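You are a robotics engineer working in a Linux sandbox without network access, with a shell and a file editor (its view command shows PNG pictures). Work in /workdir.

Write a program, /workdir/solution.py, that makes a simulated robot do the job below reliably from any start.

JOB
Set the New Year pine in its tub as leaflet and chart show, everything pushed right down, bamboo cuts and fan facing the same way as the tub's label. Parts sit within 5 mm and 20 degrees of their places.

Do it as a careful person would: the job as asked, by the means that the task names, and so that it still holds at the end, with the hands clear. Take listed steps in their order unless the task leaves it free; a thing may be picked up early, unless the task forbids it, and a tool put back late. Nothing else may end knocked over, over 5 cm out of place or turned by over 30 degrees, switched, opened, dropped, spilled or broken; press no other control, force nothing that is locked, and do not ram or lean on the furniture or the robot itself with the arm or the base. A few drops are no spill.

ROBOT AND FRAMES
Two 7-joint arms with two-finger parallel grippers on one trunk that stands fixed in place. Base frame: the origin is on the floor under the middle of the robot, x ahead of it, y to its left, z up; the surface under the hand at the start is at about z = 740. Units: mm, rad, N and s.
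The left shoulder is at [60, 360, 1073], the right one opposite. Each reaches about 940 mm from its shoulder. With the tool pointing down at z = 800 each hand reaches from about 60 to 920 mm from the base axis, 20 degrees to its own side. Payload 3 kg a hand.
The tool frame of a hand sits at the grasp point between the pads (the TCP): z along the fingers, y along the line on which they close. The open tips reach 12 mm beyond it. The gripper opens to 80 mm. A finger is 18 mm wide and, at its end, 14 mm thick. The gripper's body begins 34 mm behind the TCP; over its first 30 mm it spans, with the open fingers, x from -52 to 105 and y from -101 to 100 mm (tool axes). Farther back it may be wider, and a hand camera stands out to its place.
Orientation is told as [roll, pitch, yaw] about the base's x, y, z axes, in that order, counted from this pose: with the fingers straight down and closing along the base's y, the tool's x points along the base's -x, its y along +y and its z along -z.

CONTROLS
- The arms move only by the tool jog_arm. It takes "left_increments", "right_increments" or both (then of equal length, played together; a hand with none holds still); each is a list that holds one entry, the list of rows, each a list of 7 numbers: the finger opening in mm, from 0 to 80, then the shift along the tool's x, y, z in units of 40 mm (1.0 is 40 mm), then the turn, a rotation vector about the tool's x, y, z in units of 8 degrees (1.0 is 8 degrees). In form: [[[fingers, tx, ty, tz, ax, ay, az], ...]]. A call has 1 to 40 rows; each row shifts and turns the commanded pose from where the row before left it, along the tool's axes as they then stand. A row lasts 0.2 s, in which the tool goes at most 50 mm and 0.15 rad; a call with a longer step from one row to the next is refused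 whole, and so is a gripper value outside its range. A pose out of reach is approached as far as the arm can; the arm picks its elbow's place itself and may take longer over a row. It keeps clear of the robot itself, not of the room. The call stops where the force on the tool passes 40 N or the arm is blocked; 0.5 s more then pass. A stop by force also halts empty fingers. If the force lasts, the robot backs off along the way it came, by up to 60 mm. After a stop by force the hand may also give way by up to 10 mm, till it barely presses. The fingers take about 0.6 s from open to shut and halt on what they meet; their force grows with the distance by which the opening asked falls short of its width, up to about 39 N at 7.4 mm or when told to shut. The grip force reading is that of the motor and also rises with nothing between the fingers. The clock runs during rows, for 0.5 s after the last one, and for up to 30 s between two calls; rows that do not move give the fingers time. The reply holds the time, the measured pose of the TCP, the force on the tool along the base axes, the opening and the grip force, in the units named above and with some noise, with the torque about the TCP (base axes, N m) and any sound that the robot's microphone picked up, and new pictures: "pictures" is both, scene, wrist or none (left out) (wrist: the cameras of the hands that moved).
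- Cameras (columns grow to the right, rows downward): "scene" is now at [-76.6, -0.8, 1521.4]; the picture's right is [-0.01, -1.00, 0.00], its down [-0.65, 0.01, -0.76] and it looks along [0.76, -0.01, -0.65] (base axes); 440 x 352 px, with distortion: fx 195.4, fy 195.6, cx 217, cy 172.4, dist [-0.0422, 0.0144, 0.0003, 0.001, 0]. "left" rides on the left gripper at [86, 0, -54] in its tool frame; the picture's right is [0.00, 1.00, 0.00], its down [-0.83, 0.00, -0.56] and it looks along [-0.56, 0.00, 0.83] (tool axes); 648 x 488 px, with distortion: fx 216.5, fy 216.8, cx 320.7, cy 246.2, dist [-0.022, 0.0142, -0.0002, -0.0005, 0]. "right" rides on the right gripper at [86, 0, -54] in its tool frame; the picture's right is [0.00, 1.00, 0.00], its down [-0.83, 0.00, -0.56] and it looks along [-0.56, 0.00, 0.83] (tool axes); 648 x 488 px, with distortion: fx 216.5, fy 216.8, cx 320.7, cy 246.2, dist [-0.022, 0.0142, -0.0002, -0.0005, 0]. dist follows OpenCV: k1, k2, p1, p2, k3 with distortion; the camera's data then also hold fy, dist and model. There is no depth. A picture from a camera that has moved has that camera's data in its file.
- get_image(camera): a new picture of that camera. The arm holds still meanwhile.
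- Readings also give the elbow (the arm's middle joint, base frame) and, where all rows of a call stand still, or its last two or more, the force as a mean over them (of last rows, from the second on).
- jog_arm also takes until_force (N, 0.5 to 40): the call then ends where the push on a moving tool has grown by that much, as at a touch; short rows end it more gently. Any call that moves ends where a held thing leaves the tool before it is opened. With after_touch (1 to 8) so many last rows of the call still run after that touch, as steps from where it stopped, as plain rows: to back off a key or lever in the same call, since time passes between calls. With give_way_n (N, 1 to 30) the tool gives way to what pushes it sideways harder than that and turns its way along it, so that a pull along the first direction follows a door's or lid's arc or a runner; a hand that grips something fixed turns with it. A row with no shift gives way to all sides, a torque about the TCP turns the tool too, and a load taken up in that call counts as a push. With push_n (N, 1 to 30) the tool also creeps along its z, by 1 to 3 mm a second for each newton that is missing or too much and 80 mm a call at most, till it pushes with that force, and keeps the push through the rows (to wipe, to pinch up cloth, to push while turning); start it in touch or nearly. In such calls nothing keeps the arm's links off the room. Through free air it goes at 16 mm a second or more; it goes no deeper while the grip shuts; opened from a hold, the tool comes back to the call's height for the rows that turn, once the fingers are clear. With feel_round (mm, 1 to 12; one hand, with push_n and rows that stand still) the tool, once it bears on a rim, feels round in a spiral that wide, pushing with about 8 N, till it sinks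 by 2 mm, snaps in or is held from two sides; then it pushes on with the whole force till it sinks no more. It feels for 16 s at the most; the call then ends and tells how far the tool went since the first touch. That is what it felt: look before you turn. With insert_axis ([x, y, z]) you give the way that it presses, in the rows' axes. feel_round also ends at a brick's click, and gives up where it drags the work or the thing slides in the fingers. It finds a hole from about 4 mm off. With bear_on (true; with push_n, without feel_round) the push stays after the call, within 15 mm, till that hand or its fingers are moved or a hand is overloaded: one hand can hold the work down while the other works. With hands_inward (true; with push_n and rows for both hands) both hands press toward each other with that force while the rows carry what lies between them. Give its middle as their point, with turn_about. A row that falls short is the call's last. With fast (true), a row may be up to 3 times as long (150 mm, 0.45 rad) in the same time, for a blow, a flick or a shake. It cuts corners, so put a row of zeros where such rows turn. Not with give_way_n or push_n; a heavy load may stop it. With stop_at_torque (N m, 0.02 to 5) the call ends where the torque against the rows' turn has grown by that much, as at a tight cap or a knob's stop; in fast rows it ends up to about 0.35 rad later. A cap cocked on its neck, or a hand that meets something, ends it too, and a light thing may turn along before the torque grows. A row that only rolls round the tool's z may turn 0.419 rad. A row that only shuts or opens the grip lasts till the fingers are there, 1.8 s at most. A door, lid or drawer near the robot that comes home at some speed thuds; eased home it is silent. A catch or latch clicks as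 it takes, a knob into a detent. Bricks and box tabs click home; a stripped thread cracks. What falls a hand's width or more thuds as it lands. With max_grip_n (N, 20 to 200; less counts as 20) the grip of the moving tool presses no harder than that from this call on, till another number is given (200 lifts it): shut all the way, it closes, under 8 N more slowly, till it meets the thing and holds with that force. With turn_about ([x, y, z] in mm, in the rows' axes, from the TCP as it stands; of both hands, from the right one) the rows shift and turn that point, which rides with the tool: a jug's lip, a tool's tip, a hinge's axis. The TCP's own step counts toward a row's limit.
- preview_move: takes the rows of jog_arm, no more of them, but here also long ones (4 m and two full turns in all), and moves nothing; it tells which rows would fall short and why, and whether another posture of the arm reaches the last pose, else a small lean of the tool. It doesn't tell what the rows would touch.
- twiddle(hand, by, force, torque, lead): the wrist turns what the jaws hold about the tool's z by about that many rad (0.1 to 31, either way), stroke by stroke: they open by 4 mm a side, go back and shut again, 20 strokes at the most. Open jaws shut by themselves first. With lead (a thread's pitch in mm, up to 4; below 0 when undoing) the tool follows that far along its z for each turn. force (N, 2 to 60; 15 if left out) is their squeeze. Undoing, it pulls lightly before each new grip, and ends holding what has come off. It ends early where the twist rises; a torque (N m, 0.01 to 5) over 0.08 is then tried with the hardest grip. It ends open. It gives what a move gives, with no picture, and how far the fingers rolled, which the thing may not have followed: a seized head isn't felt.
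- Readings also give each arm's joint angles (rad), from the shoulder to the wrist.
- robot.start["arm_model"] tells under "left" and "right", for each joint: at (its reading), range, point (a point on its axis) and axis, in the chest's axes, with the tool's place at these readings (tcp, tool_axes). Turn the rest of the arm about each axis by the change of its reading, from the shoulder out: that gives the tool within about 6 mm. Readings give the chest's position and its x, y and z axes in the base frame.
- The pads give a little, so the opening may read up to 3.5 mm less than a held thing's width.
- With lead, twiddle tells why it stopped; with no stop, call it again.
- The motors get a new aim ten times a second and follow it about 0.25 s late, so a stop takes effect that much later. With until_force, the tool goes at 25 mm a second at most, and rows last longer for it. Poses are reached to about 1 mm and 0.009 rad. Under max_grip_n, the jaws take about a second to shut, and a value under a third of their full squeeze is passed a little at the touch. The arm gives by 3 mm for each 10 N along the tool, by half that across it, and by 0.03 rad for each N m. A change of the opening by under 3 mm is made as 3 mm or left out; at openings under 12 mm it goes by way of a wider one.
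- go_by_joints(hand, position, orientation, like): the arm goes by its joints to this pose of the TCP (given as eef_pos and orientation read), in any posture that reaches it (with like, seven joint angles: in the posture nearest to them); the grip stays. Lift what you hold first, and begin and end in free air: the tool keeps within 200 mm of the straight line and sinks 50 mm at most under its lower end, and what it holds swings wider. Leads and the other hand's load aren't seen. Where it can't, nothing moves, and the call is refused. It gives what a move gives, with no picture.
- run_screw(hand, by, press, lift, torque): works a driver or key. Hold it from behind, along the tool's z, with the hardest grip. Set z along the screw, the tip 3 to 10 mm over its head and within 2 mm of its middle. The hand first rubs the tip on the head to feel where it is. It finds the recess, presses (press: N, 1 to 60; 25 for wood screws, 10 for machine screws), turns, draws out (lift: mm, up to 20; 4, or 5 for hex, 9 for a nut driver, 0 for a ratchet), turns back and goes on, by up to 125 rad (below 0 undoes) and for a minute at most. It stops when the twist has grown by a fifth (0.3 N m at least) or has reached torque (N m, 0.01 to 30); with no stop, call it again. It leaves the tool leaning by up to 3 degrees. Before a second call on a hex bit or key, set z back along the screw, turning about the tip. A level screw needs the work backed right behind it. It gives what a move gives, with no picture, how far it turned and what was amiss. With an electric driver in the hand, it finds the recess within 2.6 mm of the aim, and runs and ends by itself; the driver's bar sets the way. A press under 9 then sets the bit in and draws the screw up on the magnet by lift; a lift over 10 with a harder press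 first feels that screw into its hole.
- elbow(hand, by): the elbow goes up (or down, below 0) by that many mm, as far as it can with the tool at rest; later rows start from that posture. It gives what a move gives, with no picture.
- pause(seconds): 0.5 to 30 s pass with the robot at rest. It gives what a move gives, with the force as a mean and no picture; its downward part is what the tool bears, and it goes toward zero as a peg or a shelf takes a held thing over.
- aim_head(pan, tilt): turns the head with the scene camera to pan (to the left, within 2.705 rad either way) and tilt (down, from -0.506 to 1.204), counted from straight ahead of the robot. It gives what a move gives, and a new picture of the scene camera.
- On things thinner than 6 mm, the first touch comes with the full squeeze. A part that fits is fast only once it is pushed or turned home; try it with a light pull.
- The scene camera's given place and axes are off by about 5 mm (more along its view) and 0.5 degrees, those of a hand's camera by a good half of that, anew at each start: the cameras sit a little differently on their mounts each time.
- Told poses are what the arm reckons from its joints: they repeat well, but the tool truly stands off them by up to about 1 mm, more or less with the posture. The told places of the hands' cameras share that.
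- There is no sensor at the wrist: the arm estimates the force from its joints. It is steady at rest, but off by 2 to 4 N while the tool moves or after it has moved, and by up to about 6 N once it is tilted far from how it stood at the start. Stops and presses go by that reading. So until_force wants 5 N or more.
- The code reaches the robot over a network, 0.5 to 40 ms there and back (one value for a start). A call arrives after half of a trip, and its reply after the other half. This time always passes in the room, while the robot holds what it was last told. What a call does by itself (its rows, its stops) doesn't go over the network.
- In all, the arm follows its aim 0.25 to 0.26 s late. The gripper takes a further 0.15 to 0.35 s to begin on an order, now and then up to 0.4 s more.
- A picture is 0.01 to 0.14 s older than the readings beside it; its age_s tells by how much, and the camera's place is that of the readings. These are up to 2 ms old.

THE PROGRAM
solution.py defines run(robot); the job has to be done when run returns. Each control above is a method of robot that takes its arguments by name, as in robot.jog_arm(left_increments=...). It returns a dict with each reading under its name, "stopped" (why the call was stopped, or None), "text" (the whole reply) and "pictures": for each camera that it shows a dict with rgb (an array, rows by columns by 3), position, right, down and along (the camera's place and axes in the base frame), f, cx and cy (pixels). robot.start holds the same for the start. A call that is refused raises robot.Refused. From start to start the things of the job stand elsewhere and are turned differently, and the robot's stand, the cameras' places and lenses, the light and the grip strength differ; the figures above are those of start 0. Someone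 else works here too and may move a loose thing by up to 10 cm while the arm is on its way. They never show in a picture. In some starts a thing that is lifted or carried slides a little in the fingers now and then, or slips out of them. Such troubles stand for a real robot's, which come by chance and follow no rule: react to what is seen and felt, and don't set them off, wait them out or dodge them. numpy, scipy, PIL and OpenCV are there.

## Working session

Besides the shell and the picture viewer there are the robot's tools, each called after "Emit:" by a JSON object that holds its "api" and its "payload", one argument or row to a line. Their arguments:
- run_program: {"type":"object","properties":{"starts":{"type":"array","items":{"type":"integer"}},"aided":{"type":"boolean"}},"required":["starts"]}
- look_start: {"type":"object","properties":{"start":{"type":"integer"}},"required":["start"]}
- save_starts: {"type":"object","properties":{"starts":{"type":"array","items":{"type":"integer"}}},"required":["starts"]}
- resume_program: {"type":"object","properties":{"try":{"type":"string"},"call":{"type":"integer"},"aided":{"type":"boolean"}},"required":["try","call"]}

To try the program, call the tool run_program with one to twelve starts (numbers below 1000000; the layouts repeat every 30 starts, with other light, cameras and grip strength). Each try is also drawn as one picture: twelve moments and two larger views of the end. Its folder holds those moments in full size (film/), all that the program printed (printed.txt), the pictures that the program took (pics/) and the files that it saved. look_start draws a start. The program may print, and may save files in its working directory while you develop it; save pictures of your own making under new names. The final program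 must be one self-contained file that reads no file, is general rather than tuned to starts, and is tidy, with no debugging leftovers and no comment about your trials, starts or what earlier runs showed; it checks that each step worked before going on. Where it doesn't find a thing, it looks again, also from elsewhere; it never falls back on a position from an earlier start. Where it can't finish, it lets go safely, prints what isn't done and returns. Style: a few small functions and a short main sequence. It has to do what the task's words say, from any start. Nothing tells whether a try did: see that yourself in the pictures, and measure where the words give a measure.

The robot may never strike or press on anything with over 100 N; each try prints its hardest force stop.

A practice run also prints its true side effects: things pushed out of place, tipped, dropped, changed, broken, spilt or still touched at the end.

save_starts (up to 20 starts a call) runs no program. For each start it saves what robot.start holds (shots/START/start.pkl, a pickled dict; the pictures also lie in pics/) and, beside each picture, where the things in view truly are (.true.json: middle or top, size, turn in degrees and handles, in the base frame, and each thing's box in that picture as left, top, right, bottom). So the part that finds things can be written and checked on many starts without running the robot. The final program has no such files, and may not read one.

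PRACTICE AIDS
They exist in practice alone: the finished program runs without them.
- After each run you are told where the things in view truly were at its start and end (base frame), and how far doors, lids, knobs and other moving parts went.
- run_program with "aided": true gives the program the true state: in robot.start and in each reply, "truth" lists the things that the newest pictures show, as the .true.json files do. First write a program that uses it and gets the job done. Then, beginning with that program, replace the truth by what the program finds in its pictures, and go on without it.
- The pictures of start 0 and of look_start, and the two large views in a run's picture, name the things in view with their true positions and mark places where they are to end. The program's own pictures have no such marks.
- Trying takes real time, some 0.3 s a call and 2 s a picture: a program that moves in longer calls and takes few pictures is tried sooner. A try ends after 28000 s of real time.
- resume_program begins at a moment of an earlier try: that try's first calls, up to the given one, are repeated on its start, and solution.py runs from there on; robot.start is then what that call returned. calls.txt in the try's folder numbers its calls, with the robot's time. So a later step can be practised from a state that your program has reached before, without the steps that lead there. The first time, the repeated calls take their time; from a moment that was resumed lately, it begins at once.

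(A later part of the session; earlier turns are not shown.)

```bash
cd /workdir && wc -l dev/core.py && cat dev/x10.py dev/build.sh
```

```text
869 dev/core.py

# ---- practice only: let go of some parts on the way, and let the program recover
_rng = np.random.default_rng()
_DROPS = {*_rng.choice(3, 2), 3 + int(_rng.integers(3)), *_rng.choice([7, 8, 9], 2)}
_jog9 = Hand.jog
def _dropjog(self, steps, **k):
    if self.held is not None and _S.get('left_rows') is not None and (self.pose @ self.held)[2, 3] > 765:
        if _S['left_rows'] < len(steps) or 'until_force' in k:
            n = min(_S['left_rows'], len(steps) - 1); _S['left_rows'] = None; _S.pop('way', None)
            rows = [[0 if j < n else 80, *map(float, s)] for j, s in enumerate(steps[:n + 4])][-40:]
            self.opening, self.held = 80, None
            self.read(self.robot.jog_arm(**{self.side + '_increments': [rows]}))
            _p('    DROP at', self.pose[:3, 3]); raise Setback('practice drop')
        _S['left_rows'] -= len(steps)
    return _jog9(self, steps, **k)
Hand.jog = _dropjog
_plant9 = Job.plant
def _plant(self, step, attempt):
    if attempt > 2: raise KeyError()
    return _plant9(self, step, attempt)
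Job.plant = _plant
def _carry9(self, step):
    k = STEPS.index(step)
    if k == 5 and 'rosette' not in self.planted: return
    _S['left_rows'] = int(_rng.integers(2, 40)) if k in _DROPS else None
    try: _jcarry(self, step)
    except KeyError:
        self.planted.pop(step.source, None)
        _p('    GAVE UP', [(t['centre'], t['tilt'], t['yaw']) for t in (_S['pines'] if step.part is PINE else [_S['truth'][step.part.name]])])
Job.carry_out = _carry9
def print(*a, **k): _print(*(('!!!', *a) if 'file' not in k else a), file=_out, flush=True)
cd /workdir && cat dev/core.py dev/wrap.py $1 > solution.py && python -m py_compile solution.py
```

```bash
cd /workdir && sed -n 1,450p dev/core.py
```

```text
"""Set up the New Year pine: find the tub and each part by camera, and plant the parts in the leaflet's order.

Poses are 4x4 matrices in the base frame, in mm; angles are in degrees. The tub's frame lies in the middle of its
top, with x pointing away from the label. A part's frame lies at its foot, with z up the part and x away from its face.
"""
from collections import namedtuple
from contextlib import suppress
from functools import cached_property
from itertools import product

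import cv2
import numpy as np
from numpy.linalg import inv, norm
from scipy.ndimage import correlate1d, gaussian_filter, map_coordinates
from scipy.optimize import least_squares
from scipy.spatial.transform import Rotation

UP = np.array([0.0, 0.0, 1.0])
FINGERS_DOWN = np.diag([-1.0, 1.0, -1.0, 1.0])
TABLE, TUB_HEIGHT, TUB_RADIUS, HOLE_DEPTH = 740, 100, 82, 50
HOLDER_FLOOR, HOLDER_DEPTH = 8, 34
CARRY_HEIGHT = TABLE + 195  # of a part's foot, over the low parts in the front holders
CORNER, CORNER_BEARING = (650, 590), 78  # where the left hand lays the top of a fallen part; the right one mirrors it
TRIES = 6

# Postures at the waiting place, as joint angles.
ELBOW_UP = [0.1, -0.8, 0, 2.7, 0.1, 0.6, -0.3]
SHOULDER_TURNED = [-0.7, -0.8, 0.7, 2.7, 1.2, 0.6, -1.1]  # leaves the shoulder room to head far across the table
ELBOW_OUT = [-1.87, 1.42, 2.3, 2.6, -1.2, 1.26, 0.64]  # lets the wrist hold the fingers flat, low and near the body

# Discs that cover the hand when its fingers point down: x and y in the tool's frame, height over the TCP, and radius.
HAND_PLAN = [(0, y, 34, 20) for y in np.linspace(-82, 82, 9)] + [(-40, 0, 45, 18), (92, 0, 48, 21), (0, 0, 105, 49), (-45, -45, 112, 34)]

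# The chart: x, y and radius of each hole in the tub's frame. The fan's hole is a slot.
HOLES = {'tall': (46, 0, 15.6), 'medium': (12, 18.5, 15.6), 'short': (12, -18.5, 15.6),
         'left pine': (20, 59, 6.6), 'right pine': (20, -59, 6.6), 'fan': (-16, 0, 0),
         'rosette': (-56, 0, 6.6), 'berry': (-28, -52, 6.6), 'plum': (-28, 52, 6.6)}

# Colours as log(green / red), log(blue / green) and log(green).
COLOURS = {'cane': (0.3, -0.9, 4.6), 'cut': (-0.05, -0.12, 5.3), 'stem': (0.17, -0.5, 3.6), 'needles': (0.1, -0.2, 2.9),
           'pink': (-0.35, 0.05, 4.9), 'red': (-1.45, -0.2, 3.35), 'purple': (-0.72, 0.5, 3.5), 'gold': (-0.28, -0.9, 4.9),
           'lit green': (0.28, -0.52, 4.2)}

# width: where it is gripped; shaft: length of its plain lower end; mix: weights of red, green and blue in which that
# end looks dark; bands: colour, lower and upper height and half width of the stretches by which the part is known.
Part = namedtuple('Part', 'name length width shaft radius tip mix bands')


def bamboo(name, length):
    return Part(name, length, 30, length - 60, 14.5, (3, 0.8, 0.8), (1, -0.5, 0),
                [('cane', 60, 100, 15), ('cane', length - 82, length - 64, 15), ('cut', length - 44, length - 22, 0)])


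def sprig(name, length, width, shaft, *crown):
    return Part(name, length, width, shaft, 6, (7, 0.45, 0.45), (1, 0, 0), [('stem', 42, shaft - 10, 6), (*crown, width / 2)])


BAMBOOS = TALL, MEDIUM, SHORT = bamboo('tall bamboo', 300), bamboo('medium bamboo', 250), bamboo('short bamboo', 205)
PINE = sprig('pine sprig', 205, 40, 84, 'needles', 115, 185)
FAN = Part('gold fan', 134, 12, 88, 0, (4, 0.3, 0.95), (0, 1, 0), [('red', 56, 86, 6), ('gold', 96, 104, 12)])

# The hand takes the part `below` its top and `back` from its axis, with the fingers `dip` under the level. To clear the
# neighbours it heads `pick` to the left of the part's x and `place` to the left of the tub's x, and it looks at the hole
# from `aside` to the left. The part comes out of a holder, or out of the tub's hole `source`.
Step = namedtuple('Step', 'part side hole below back dip pick place aside posture source', defaults=[ELBOW_UP, None])
STEPS = [Step(TALL, 'left', 'tall', 52, 3, 57, -15, -15, 45),
         Step(SHORT, 'left', 'short', 54, 4, 48, -8, -8, -45),
         Step(MEDIUM, 'left', 'medium', 50, 3, 52, -30, -30, 45),
         Step(PINE, 'right', 'right pine', 22, 3, 47, 43, 53, 45),
         # Only the left hand can set the left pine; the right hand passes it over by way of a free hole.
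         Step(PINE, 'right', 'rosette', 22, 3, 50, -5, 20, -45),
         Step(PINE, 'left', 'left pine', 22, 3, 47, -25, -56, -45, SHOULDER_TURNED, source='rosette'),
         Step(FAN, 'left', 'fan', 60, 6, 45, 0, 0, 45, ELBOW_OUT),
         Step(sprig('purple rosette', 97, 48, 66, 'purple', 86, 100), 'right', 'rosette', 10, 2, 60, 18, 8, -45),
         Step(sprig('red berry sprig', 163, 34, 84, 'red', 108, 152), 'right', 'berry', 22, 2, 58, 16, 24, -45),
         Step(sprig('plum blossom sprig', 183, 35, 84, 'pink', 105, 168), 'right', 'plum', 22, 2, 50, 5, 12, 45)]


class Setback(Exception):
    """A step did not work."""


class Missing(Setback):
    """The part does not stand where it was sought."""


class OutOfReach(Setback):
    """The arm could not get there in its present posture."""


# ---------------------------------------------------------------- poses

def frame(position=(0, 0, 0), turn=(0, 0, 0)):
    pose = np.eye(4)
    pose[:3, :3], pose[:3, 3] = Rotation.from_rotvec(turn, degrees=True).as_matrix(), position
    return pose


def upright(position, yaw):
    return frame(position, (0, 0, yaw))


def tool_at(position, yaw, dip):
    return upright(position, yaw) @ frame(turn=(0, dip - 90, 0)) @ FINGERS_DOWN


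def lying(foot, axis):
    """The pose of a part that lies along that axis with its face up."""
    return upright(foot, bearing(axis)) @ frame(turn=(0, np.degrees(np.arccos(axis[2])), 0))


def bearing(vector):
    return np.degrees(np.arctan2(vector[1], vector[0]))


def wrapped(angle):
    return (angle + 180) % 360 - 180


def placed(pose, points):
    return np.asarray(points) @ pose[:3, :3].T + pose[:3, 3]


def unit(vectors):
    return vectors / norm(vectors, axis=-1, keepdims=True)


def grid(xs, ys, zs):
    return np.stack(np.meshgrid(xs, ys, zs, indexing='ij'), -1).squeeze()


def grasp_of(step):
    """The tool's pose in the part's frame."""
    return upright((0, 0, step.part.length - step.below), step.pick) @ tool_at((-step.back, 0, 0), 0, step.dip)


def backed(tool, back, up, left=0):
    """The tool's pose shifted against its heading, upward and to its left."""
    ahead = unit(np.cross(tool[:3, 1], UP))
    return frame(up * UP - back * ahead + left * np.cross(UP, ahead)) @ tool


def raised(pose, height):
    return frame(max(height - pose[2, 3], 0) * UP) @ pose


def drawn_in(pose, x):
    return frame((min(x - pose[0, 3], 0), 0, 0)) @ pose


# ---------------------------------------------------------------- pictures

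class View:
    """A picture and the pose of the camera that took it."""

    def __init__(self, picture, pose):
        self.rgb, self.pose = np.asarray(picture['rgb'], np.float32), pose
        self.focal = np.array([picture['f'], picture.get('fy', picture['f'])])
        self.centre = np.array([picture['cx'], picture['cy']])
        self.dist = picture.get('dist', [0] * 5)

    def project(self, points, remount=np.eye(4)):
        seen = placed(inv(self.pose @ remount), points)
        x, y = np.moveaxis(seen[..., :2] / np.maximum(seen[..., 2:], 1), -1, 0)
        k1, k2, p1, p2, k3 = self.dist
        r2 = np.minimum(x * x + y * y, 4)
        gain = 1 + r2 * (k1 + r2 * (k2 + r2 * k3))
        return np.stack([x * gain + 2 * p1 * x * y + p2 * (r2 + 2 * x * x),
                         y * gain + 2 * p2 * x * y + p1 * (r2 + 2 * y * y)], -1) * self.focal + self.centre

    @cached_property
    def tones(self):
        red, green, blue = np.moveaxis(np.log(gaussian_filter(self.rgb, (0.7, 0.7, 0)) + 12), -1, 0)
        return np.stack([green - red, blue - green, green], -1)

    def likeness(self, colour):
        return np.exp(-0.5 * (((self.tones - COLOURS[colour]) / (0.27, 0.27, 0.7)) ** 2).sum(-1))


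def sample(image, pixels, outside=0.0):
    return map_coordinates(image, [pixels[..., 1], pixels[..., 0]], order=1, cval=outside)


def find_edges(image, pixels, outward, reach):
    """The strongest step from dark to light within reach of each pixel, and how far it is to be trusted."""
    steps = np.arange(-reach - 1, reach + 1.01, 0.25)
    lines = pixels[:, None] + steps[:, None] * outward[:, None]
    profile = np.mean([sample(image, lines + k * outward[:, None, ::-1] * [1, -1], np.nan) for k in (-1, 0, 1)], 0)
    rise, steps = np.nan_to_num(profile[:, 8:] - profile[:, :-8]), steps[4:-4]
    peak, top = steps[rise.argmax(1)], rise.max(1)
    weight = np.clip(rise - 0.6 * top[:, None], 0, None) * (np.abs(steps - peak[:, None]) <= 1.5) + 1e-9
    found = pixels + (weight @ steps / weight.sum(1))[:, None] * outward
    return found, ((top > 4) & (np.abs(peak) < reach)) * np.minimum(top / 15, 1)


def fit_outlines(outlines, images, spread, reaches):
    """The correction x that lays the outlines of something dark on the images' edges, and the share that fits in each.

    outlines(x) gives, for each image, pairs of pixels that point clockwise round the dark area. spread is x's likely size.
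    """
    count, spread = len(spread), np.r_[spread, [0.7] * len(images)]  # blur lets an outline swell or shrink a little
    x = 0 * spread
    for reach in reaches:
        marks = []
        for image, (pixels, onward) in zip(images, outlines(x[:count])):
            outward = unit(onward - pixels)[:, ::-1] * [1, -1]
            marks.append((outward, *find_edges(image, pixels, outward, reach)))

        def misses(x):
            return [(((pixels - found) * outward).sum(1) + swell, trust)
                    for (pixels, _), (outward, found, trust), swell in zip(outlines(x[:count]), marks, x[count:])]

        def residuals(x):
            return np.concatenate([trust * miss / (1 + (6 * miss / reach) ** 2) ** 0.25 for miss, trust in misses(x)] + [x / spread])

        x = least_squares(residuals, x, x_scale=spread, max_nfev=15).x
    return x[:count], np.array([np.mean((np.abs(miss) < 1) & (trust > 0)) for miss, trust in misses(x)])


# ---------------------------------------------------------------- the tub

def rims(holes):
    """Pairs of points that point clockwise round the holes, in the tub's frame."""
    pairs = []
    for x, y, radius in (HOLES[name] for name in holes):
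        turns = np.linspace(0, -2 * np.pi, 24 if radius > 10 else 16, endpoint=False) + [[0], [-0.01]]
        ring = np.stack([np.cos(turns), np.sin(turns), 0 * turns], -1)
        pairs.append([x, y, 0] + (radius * ring if radius else [3.1, 6.6, 0] * ring / np.abs(ring).max(-1, keepdims=True)))
    return np.concatenate(pairs, 1)


def spot_tub(views, top, planted):
    """The tub's rough pose: a green disc at that height, with the chart's pattern of dark holes and planted parts."""
    plan = grid(np.arange(500, 950, 2.0), np.arange(-250, 250, 2.0), top)
    green = np.mean([sample(np.clip(view.tones[..., 0] / 0.1, -1, 1), view.project(plan)) for view in views], 0)
    light = np.mean([sample(view.tones[..., 2], view.project(plan), 4.5) for view in views], 0)
    distance = 2 * np.hypot(*np.mgrid[-50:51, -50:51])

    def contrast(image, inner, outer):
        core, ring = distance < inner - 1, (distance > inner + 1) & (distance < outer)
        return cv2.filter2D(image, -1, core / core.sum() - ring / ring.sum())

    def evidence(hole, radius):
        if hole in planted:
            return resemblance(views, planted[hole], plan.reshape(-1, 3) - HOLE_DEPTH * UP, in_tub=True).reshape(light.shape)
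        return np.minimum(-contrast(light, radius or 5, radius + 8), 0.7)

    def scores(yaw):
        shifts = np.rint(placed(upright((0, 0, 0), yaw), [(x, y, 0) for x, y, _ in HOLES.values()]) / -2).astype(int)
        return disc + sum(np.roll(mark, shift[:2], (0, 1)) for mark, shift in zip(marks, shifts))

    disc = 2 * contrast(green, TUB_RADIUS, 98)
    marks = [evidence(hole, radius) for hole, (_, _, radius) in HOLES.items()]
    yaw = max(np.arange(-180, 180, 1.5), key=lambda yaw: scores(yaw).max())
    return upright(plan.reshape(-1, 3)[scores(yaw).argmax()], yaw)


def fit_tub(views, tub, holes, spread, reaches, doubt=1e-3):
    """The tub's pose from the holes' rims, the error of the camera's mount, and the share of the rims that fits.

    With a doubt of 1 the camera may be off on its mount, and the arm a little off its told place in each view.
    """
    pairs, play = rims(holes), doubt * np.array([2, 2, 4, 0.3, 0.3, 0.3] + [0.5] * 3 * len(views))

    def corrected(x):
        return tub @ upright(x[:3], x[3]), frame(x[4:7], x[7:10])

    def outlines(x):
        pose, remount = corrected(x)
        return [view.project(placed(pose, pairs) + shift, remount) for view, shift in zip(views, x[10:].reshape(-1, 3))]

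    x, shares = fit_outlines(outlines, [view.rgb[..., 1] for view in views], (*spread, *play), reaches)
    return *corrected(x), shares


# ---------------------------------------------------------------- the parts

def resemblance(views, part, feet, axes=UP, in_tub=False):
    """How well the part's bands show along these axes from each of these feet.

    In a holder, the part's colours end at its sides. In the tub they need not, and others may hide its lowest band.
    """
    bands = part.bands[in_tub:]
    scores = np.zeros((len(bands), len(feet)))
    for view in views:
        aside = unit(np.cross(axes, feet - view.pose[:3, 3]))[:, None]
        for score, (colour, low, high, half) in zip(scores, bands):
            image, line = view.likeness(colour), feet[:, None] + np.linspace(low, high, 6)[:, None] * axes[..., None, :]
            lanes = [(-half / 2, 0.5), (half / 2, 0.5)] + [(-half - 4, -0.4), (half + 4, -0.4)] * (half > 0 and not in_tub)
            score += sum(gain * sample(image, view.project(line + shift * aside)).mean(1) for shift, gain in lanes)
    return np.clip(scores / len(views), 0, 1).prod(0) ** (1 / len(bands))


def spot_part(views, part, tub, y):
    """How well the best place about that y resembles the standing part, and its foot; of two alike, the one nearer the tub."""
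    feet = grid(np.arange(540, 900, 3.0), y + np.arange(-210, 211, 3.0), tub[2, 3] - TUB_HEIGHT + HOLDER_FLOOR).reshape(-1, 3)
    distance = norm(feet[:, :2] - tub[:2, 3], axis=1)
    score = resemblance(views, part, feet) * (distance > TUB_RADIUS + (15 if part in BAMBOOS else 55))
    if part is PINE:
        nearest = feet[np.where(score > 0.6 * score.max(), distance, np.inf).argmin()]
        score *= norm(feet - nearest, axis=1) < 40
    return score.max(), feet[score.argmax()]


def spot_fallen(views, part, tub):
    """The pose of the part where it lies on the table or leans on something."""
    (_, _, _, thin), (colour, low, high, wide) = part.bands[:2]
    bands = [('cane' if part in BAMBOOS else 'lit green', 8, part.shaft - 8, thin),
             ('lit green' if part is PINE else colour, low, high, wide)]
    table, turns, random = tub[2, 3] - TUB_HEIGHT, np.radians(np.arange(0, 360, 5)), np.random.default_rng(0)
    plan = grid(np.arange(500, 950, 6.0), np.arange(-640, 640, 6.0), table + wide + np.arange(0, 50, 22))
    tint = sum(sample(view.likeness(bands[1][0]), view.project(plan)) for view in views)
    tint = (tint - gaussian_filter(tint, (4, 4, 0))) * (norm(plan[..., :2] - tub[:2, 3], axis=-1) > TUB_RADIUS + 15)
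    ends = np.array([(crown - (low + high) / 2 * np.array([np.cos(turn), np.sin(turn), 0]), crown)
                     for crown in plan.reshape(-1, 3)[np.argsort(-tint, None)[:500]] for turn in turns])
    for spread in (8, 6, 4, 3, 2, 1, 0):
        score = resemblance(views, part._replace(bands=bands), ends[:, 0], unit(ends[:, 1] - ends[:, 0]))
        ends = np.repeat(ends[np.argsort(-score)[:40]], 50, 0) + random.normal(0, spread, (2000, 2, 3))
        ends[..., 2] = np.maximum(ends[..., 2], table + np.array([thin, wide]))
    if score.max() < 0.27:
        raise Missing('it was not found')
    return lying(ends[0, 0], unit(ends[0, 1] - ends[0, 0]))


def silhouette(view, part, pose, low, high):
    """Pairs of points that point clockwise along the outline of the part's shaft between two heights, in its frame."""
    turns = np.linspace(0, 2 * np.pi, 48, endpoint=False)
    section = part.radius * np.c_[np.cos(turns), np.sin(turns)] if part.radius else np.array([(2.5, 6), (2.5, -6), (-2.5, -6), (-2.5, 6)])
    rings = [(low, 1), (high, 1)] if low else [(0, part.tip[1:]), (part.tip[0], 1), (high, 1)]
    shape = np.array([(*point, z) for z, scale in rings for point in section * scale])
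    seen = placed(inv(view.pose) @ pose, shape)
    corners = shape[cv2.convexHull(np.float32(seen[:, :2] / seen[:, 2:]), returnPoints=False)[:, 0]]
    sides = np.roll(corners, -1, 0) - corners
    ends = np.r_[0, np.cumsum(norm(sides, axis=1) * ((corners[:, 2] < 10) | (sides[:, 2] != 0)))]
    runs = np.arange(0.5, ends[-1], 1.5)
    k = np.searchsorted(ends, runs) - 1
    return corners[k] + ((runs - ends[k]) + [[0], [0.1]])[..., None] * unit(sides[k])


def fit_shaft(views, part, pose, span, pivot, spread):
    """The part's pose, shifted and leant about the pivot's height till its shaft fits the views, and the shares that fit."""
    pairs = [silhouette(view, part, pose, *span) for view in views]

    def corrected(x):
        return pose @ frame(x[:3] + pivot * UP, (*x[3:], 0)) @ frame(-pivot * UP)

    x, shares = fit_outlines(lambda x: [view.project(placed(corrected(x), pair)) for view, pair in zip(views, pairs)],
                             [view.rgb @ np.float32(part.mix) for view in views], spread, (14, 7, 4, 2.5, 2.5))
    return corrected(x), shares


def fit_leaf(views, pose):
    """The fan's pose, turned the way it faces: the print on its leaf looks alike from all sides only in its true plane."""
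    leaf = [(-2, y, z) for y in range(-20, 21) for z in range(108, 129) if np.hypot(y, 1.3 * (z - 119)) < 20]
    poses = [pose @ upright((0, 0, 0), yaw) for yaw in np.arange(-45, 45, 0.5)]
    points = np.array([placed(turned, leaf) for turned in poses])
    tones = np.array([sample(gaussian_filter(view.rgb[..., 1], 0.7), view.project(points)) for view in views])
    return poses[(unit(tones - tones.mean(-1, keepdims=True)).sum(0) ** 2).sum(-1).argmax()]


def fit_cut(views, part, pose, turn, leeway):
    """How well the bamboo's green ends at a level foot and a slanting cut, with the best turn and shift along its axis."""
    angles, yaws = np.radians(np.arange(0, 360, 3)), np.arange(-turn, turn)
    outward = -np.c_[np.cos(angles), np.sin(angles), 0 * angles][:, None] @ pose[:3, :3].T
    skin = placed(pose, np.arange(-leeway - 10, part.length + leeway + 10)[:, None] * UP) + 15 * outward
    green = sum(sample(np.clip(view.tones[..., 0] / 0.25, -1, 1), view.project(skin))
                * ((unit(view.pose[:3, 3] - skin) * outward).sum(-1) > 0.3) for view in views)
    ends = correlate1d(green, np.sign(np.arange(7, -8, -1)))[:, 10:]
    rims = np.rint(part.length - 30 - 24 * np.cos(angles - np.radians(yaws)[:, None])).astype(int)
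    scores = np.array([(ends[range(len(angles)), rims + shift] - ends[:, shift]).sum(1) for shift in range(2 * leeway)])
    shift, k = np.unravel_index(scores.argmax(), scores.shape)
    return scores.max() / 400 / len(views), yaws[k], shift - leeway


def fit_ends(views, part, pose):
    """A lying bamboo's pose the right way round, shifted along its axis to where its ends are."""
    poses = [pose, lying(placed(pose, (part.length - 30) * UP), -pose[:3, 2])]
    (_, _, shift), pose = max(((fit_cut(views, part, pose, 180, 70), pose) for pose in poses), key=lambda fit: fit[0])
    return pose @ frame(shift * UP)


def grain(view, part, pose, heights):
    """How the tones change along the part at these heights, as a unit vector."""
    spots = np.stack(np.meshgrid(-part.width / 4, np.linspace(-0.3, 0.3, 11) * part.width, heights), -1)[:, 0]
    tones = np.array([sample(view.tones[..., k], view.project(placed(pose, spots))).mean(0) for k in range(3)])
    return unit((tones[:, 6:] - tones[:, :-6]).ravel())


# ---------------------------------------------------------------- the hands

class Hand:
    """One arm with its gripper and camera."""

    def __init__(self, robot, side):
        self.robot, self.side, self.sign = robot, side, 1 if side == 'left' else -1
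        self.shoulder, self.opening, self.bias = np.array([60, 360 * self.sign, 1073]), 80, np.zeros(3)
        self.held = None  # the pose of the part in the tool's frame
        self.read(robot.start)
        picture, camera = robot.start['pictures'][side], np.eye(4)
        camera[:3, :3] = Rotation.from_matrix(np.transpose([picture[k] for k in ('right', 'down', 'along')])).as_matrix()
        camera[:3, 3] = picture['position']
        self.mount = inv(self.pose) @ camera

    def read(self, reply):
        turn = Rotation.from_euler('xyz', reply[self.side + '_orientation']).as_rotvec(degrees=True)
        self.pose = frame(reply[self.side + '_eef_pos'] + self.bias, turn) @ FINGERS_DOWN
        self.gap = reply[self.side + '_finger_gap']
        empty = self.gap < 5 or reply[self.side + '_grasp_force'] < 3 or 'left the tool' in (reply.get('stopped') or '')
        if self.held is not None and empty:
            self.held = None
            raise Setback('it slipped out of the fingers')
        return reply

    def steps(self, way, pace):
        """Shifts and turns, in the units of a row, that go straight from pose to pose at `pace` mm a row."""
        steps = []
        for start, end in zip((self.pose, *way), way):
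            change = inv(start) @ end
            shift, turn = change[:3, 3], Rotation.from_matrix(change[:3, :3]).as_rotvec(degrees=True)
            count = int(max(norm(shift), 5.5 * norm(turn)) / pace) + 1
            steps += [(*shift @ frame(turn=turn * k / count)[:3, :3] / count / 40, *turn / count / 8) for k in range(count)]
        return steps

    def jog(self, steps, **options):
        rows = [[float(number) for number in (self.opening, *step)] for step in steps]
        for k in range(0, len(rows), 40):
            reply = self.read(self.robot.jog_arm(**{self.side + '_increments': [rows[k:k + 40]]}, **options))
            if reply['stopped']:
                break
        if reply['stopped'] and 'until_force' not in options:
            raise Setback(f'the {self.side} arm was stopped ({reply["stopped"]})')
        return reply

    def move(self, *way, pace=40):
        self.jog(self.steps(way, pace))

    def reach(self, pose, pace):
        """Come to rest at the pose."""
        for _ in range(2):
            self.jog(self.steps([pose], pace) + [np.zeros(6)] * 4)
            if norm((self.pose - pose)[:3, 3]) < 4:
                return
        raise OutOfReach(f'the {self.side} arm fell short')

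    def feel(self, *way, pace, force):
        """Go along the way till the push grows by that force, and tell whether it did."""
        return bool(self.jog(self.steps(way, pace), until_force=force)['stopped'])

    def view(self):
        return View(self.robot.get_image(camera=self.side)['pictures'][self.side], self.pose @ self.mount)
```

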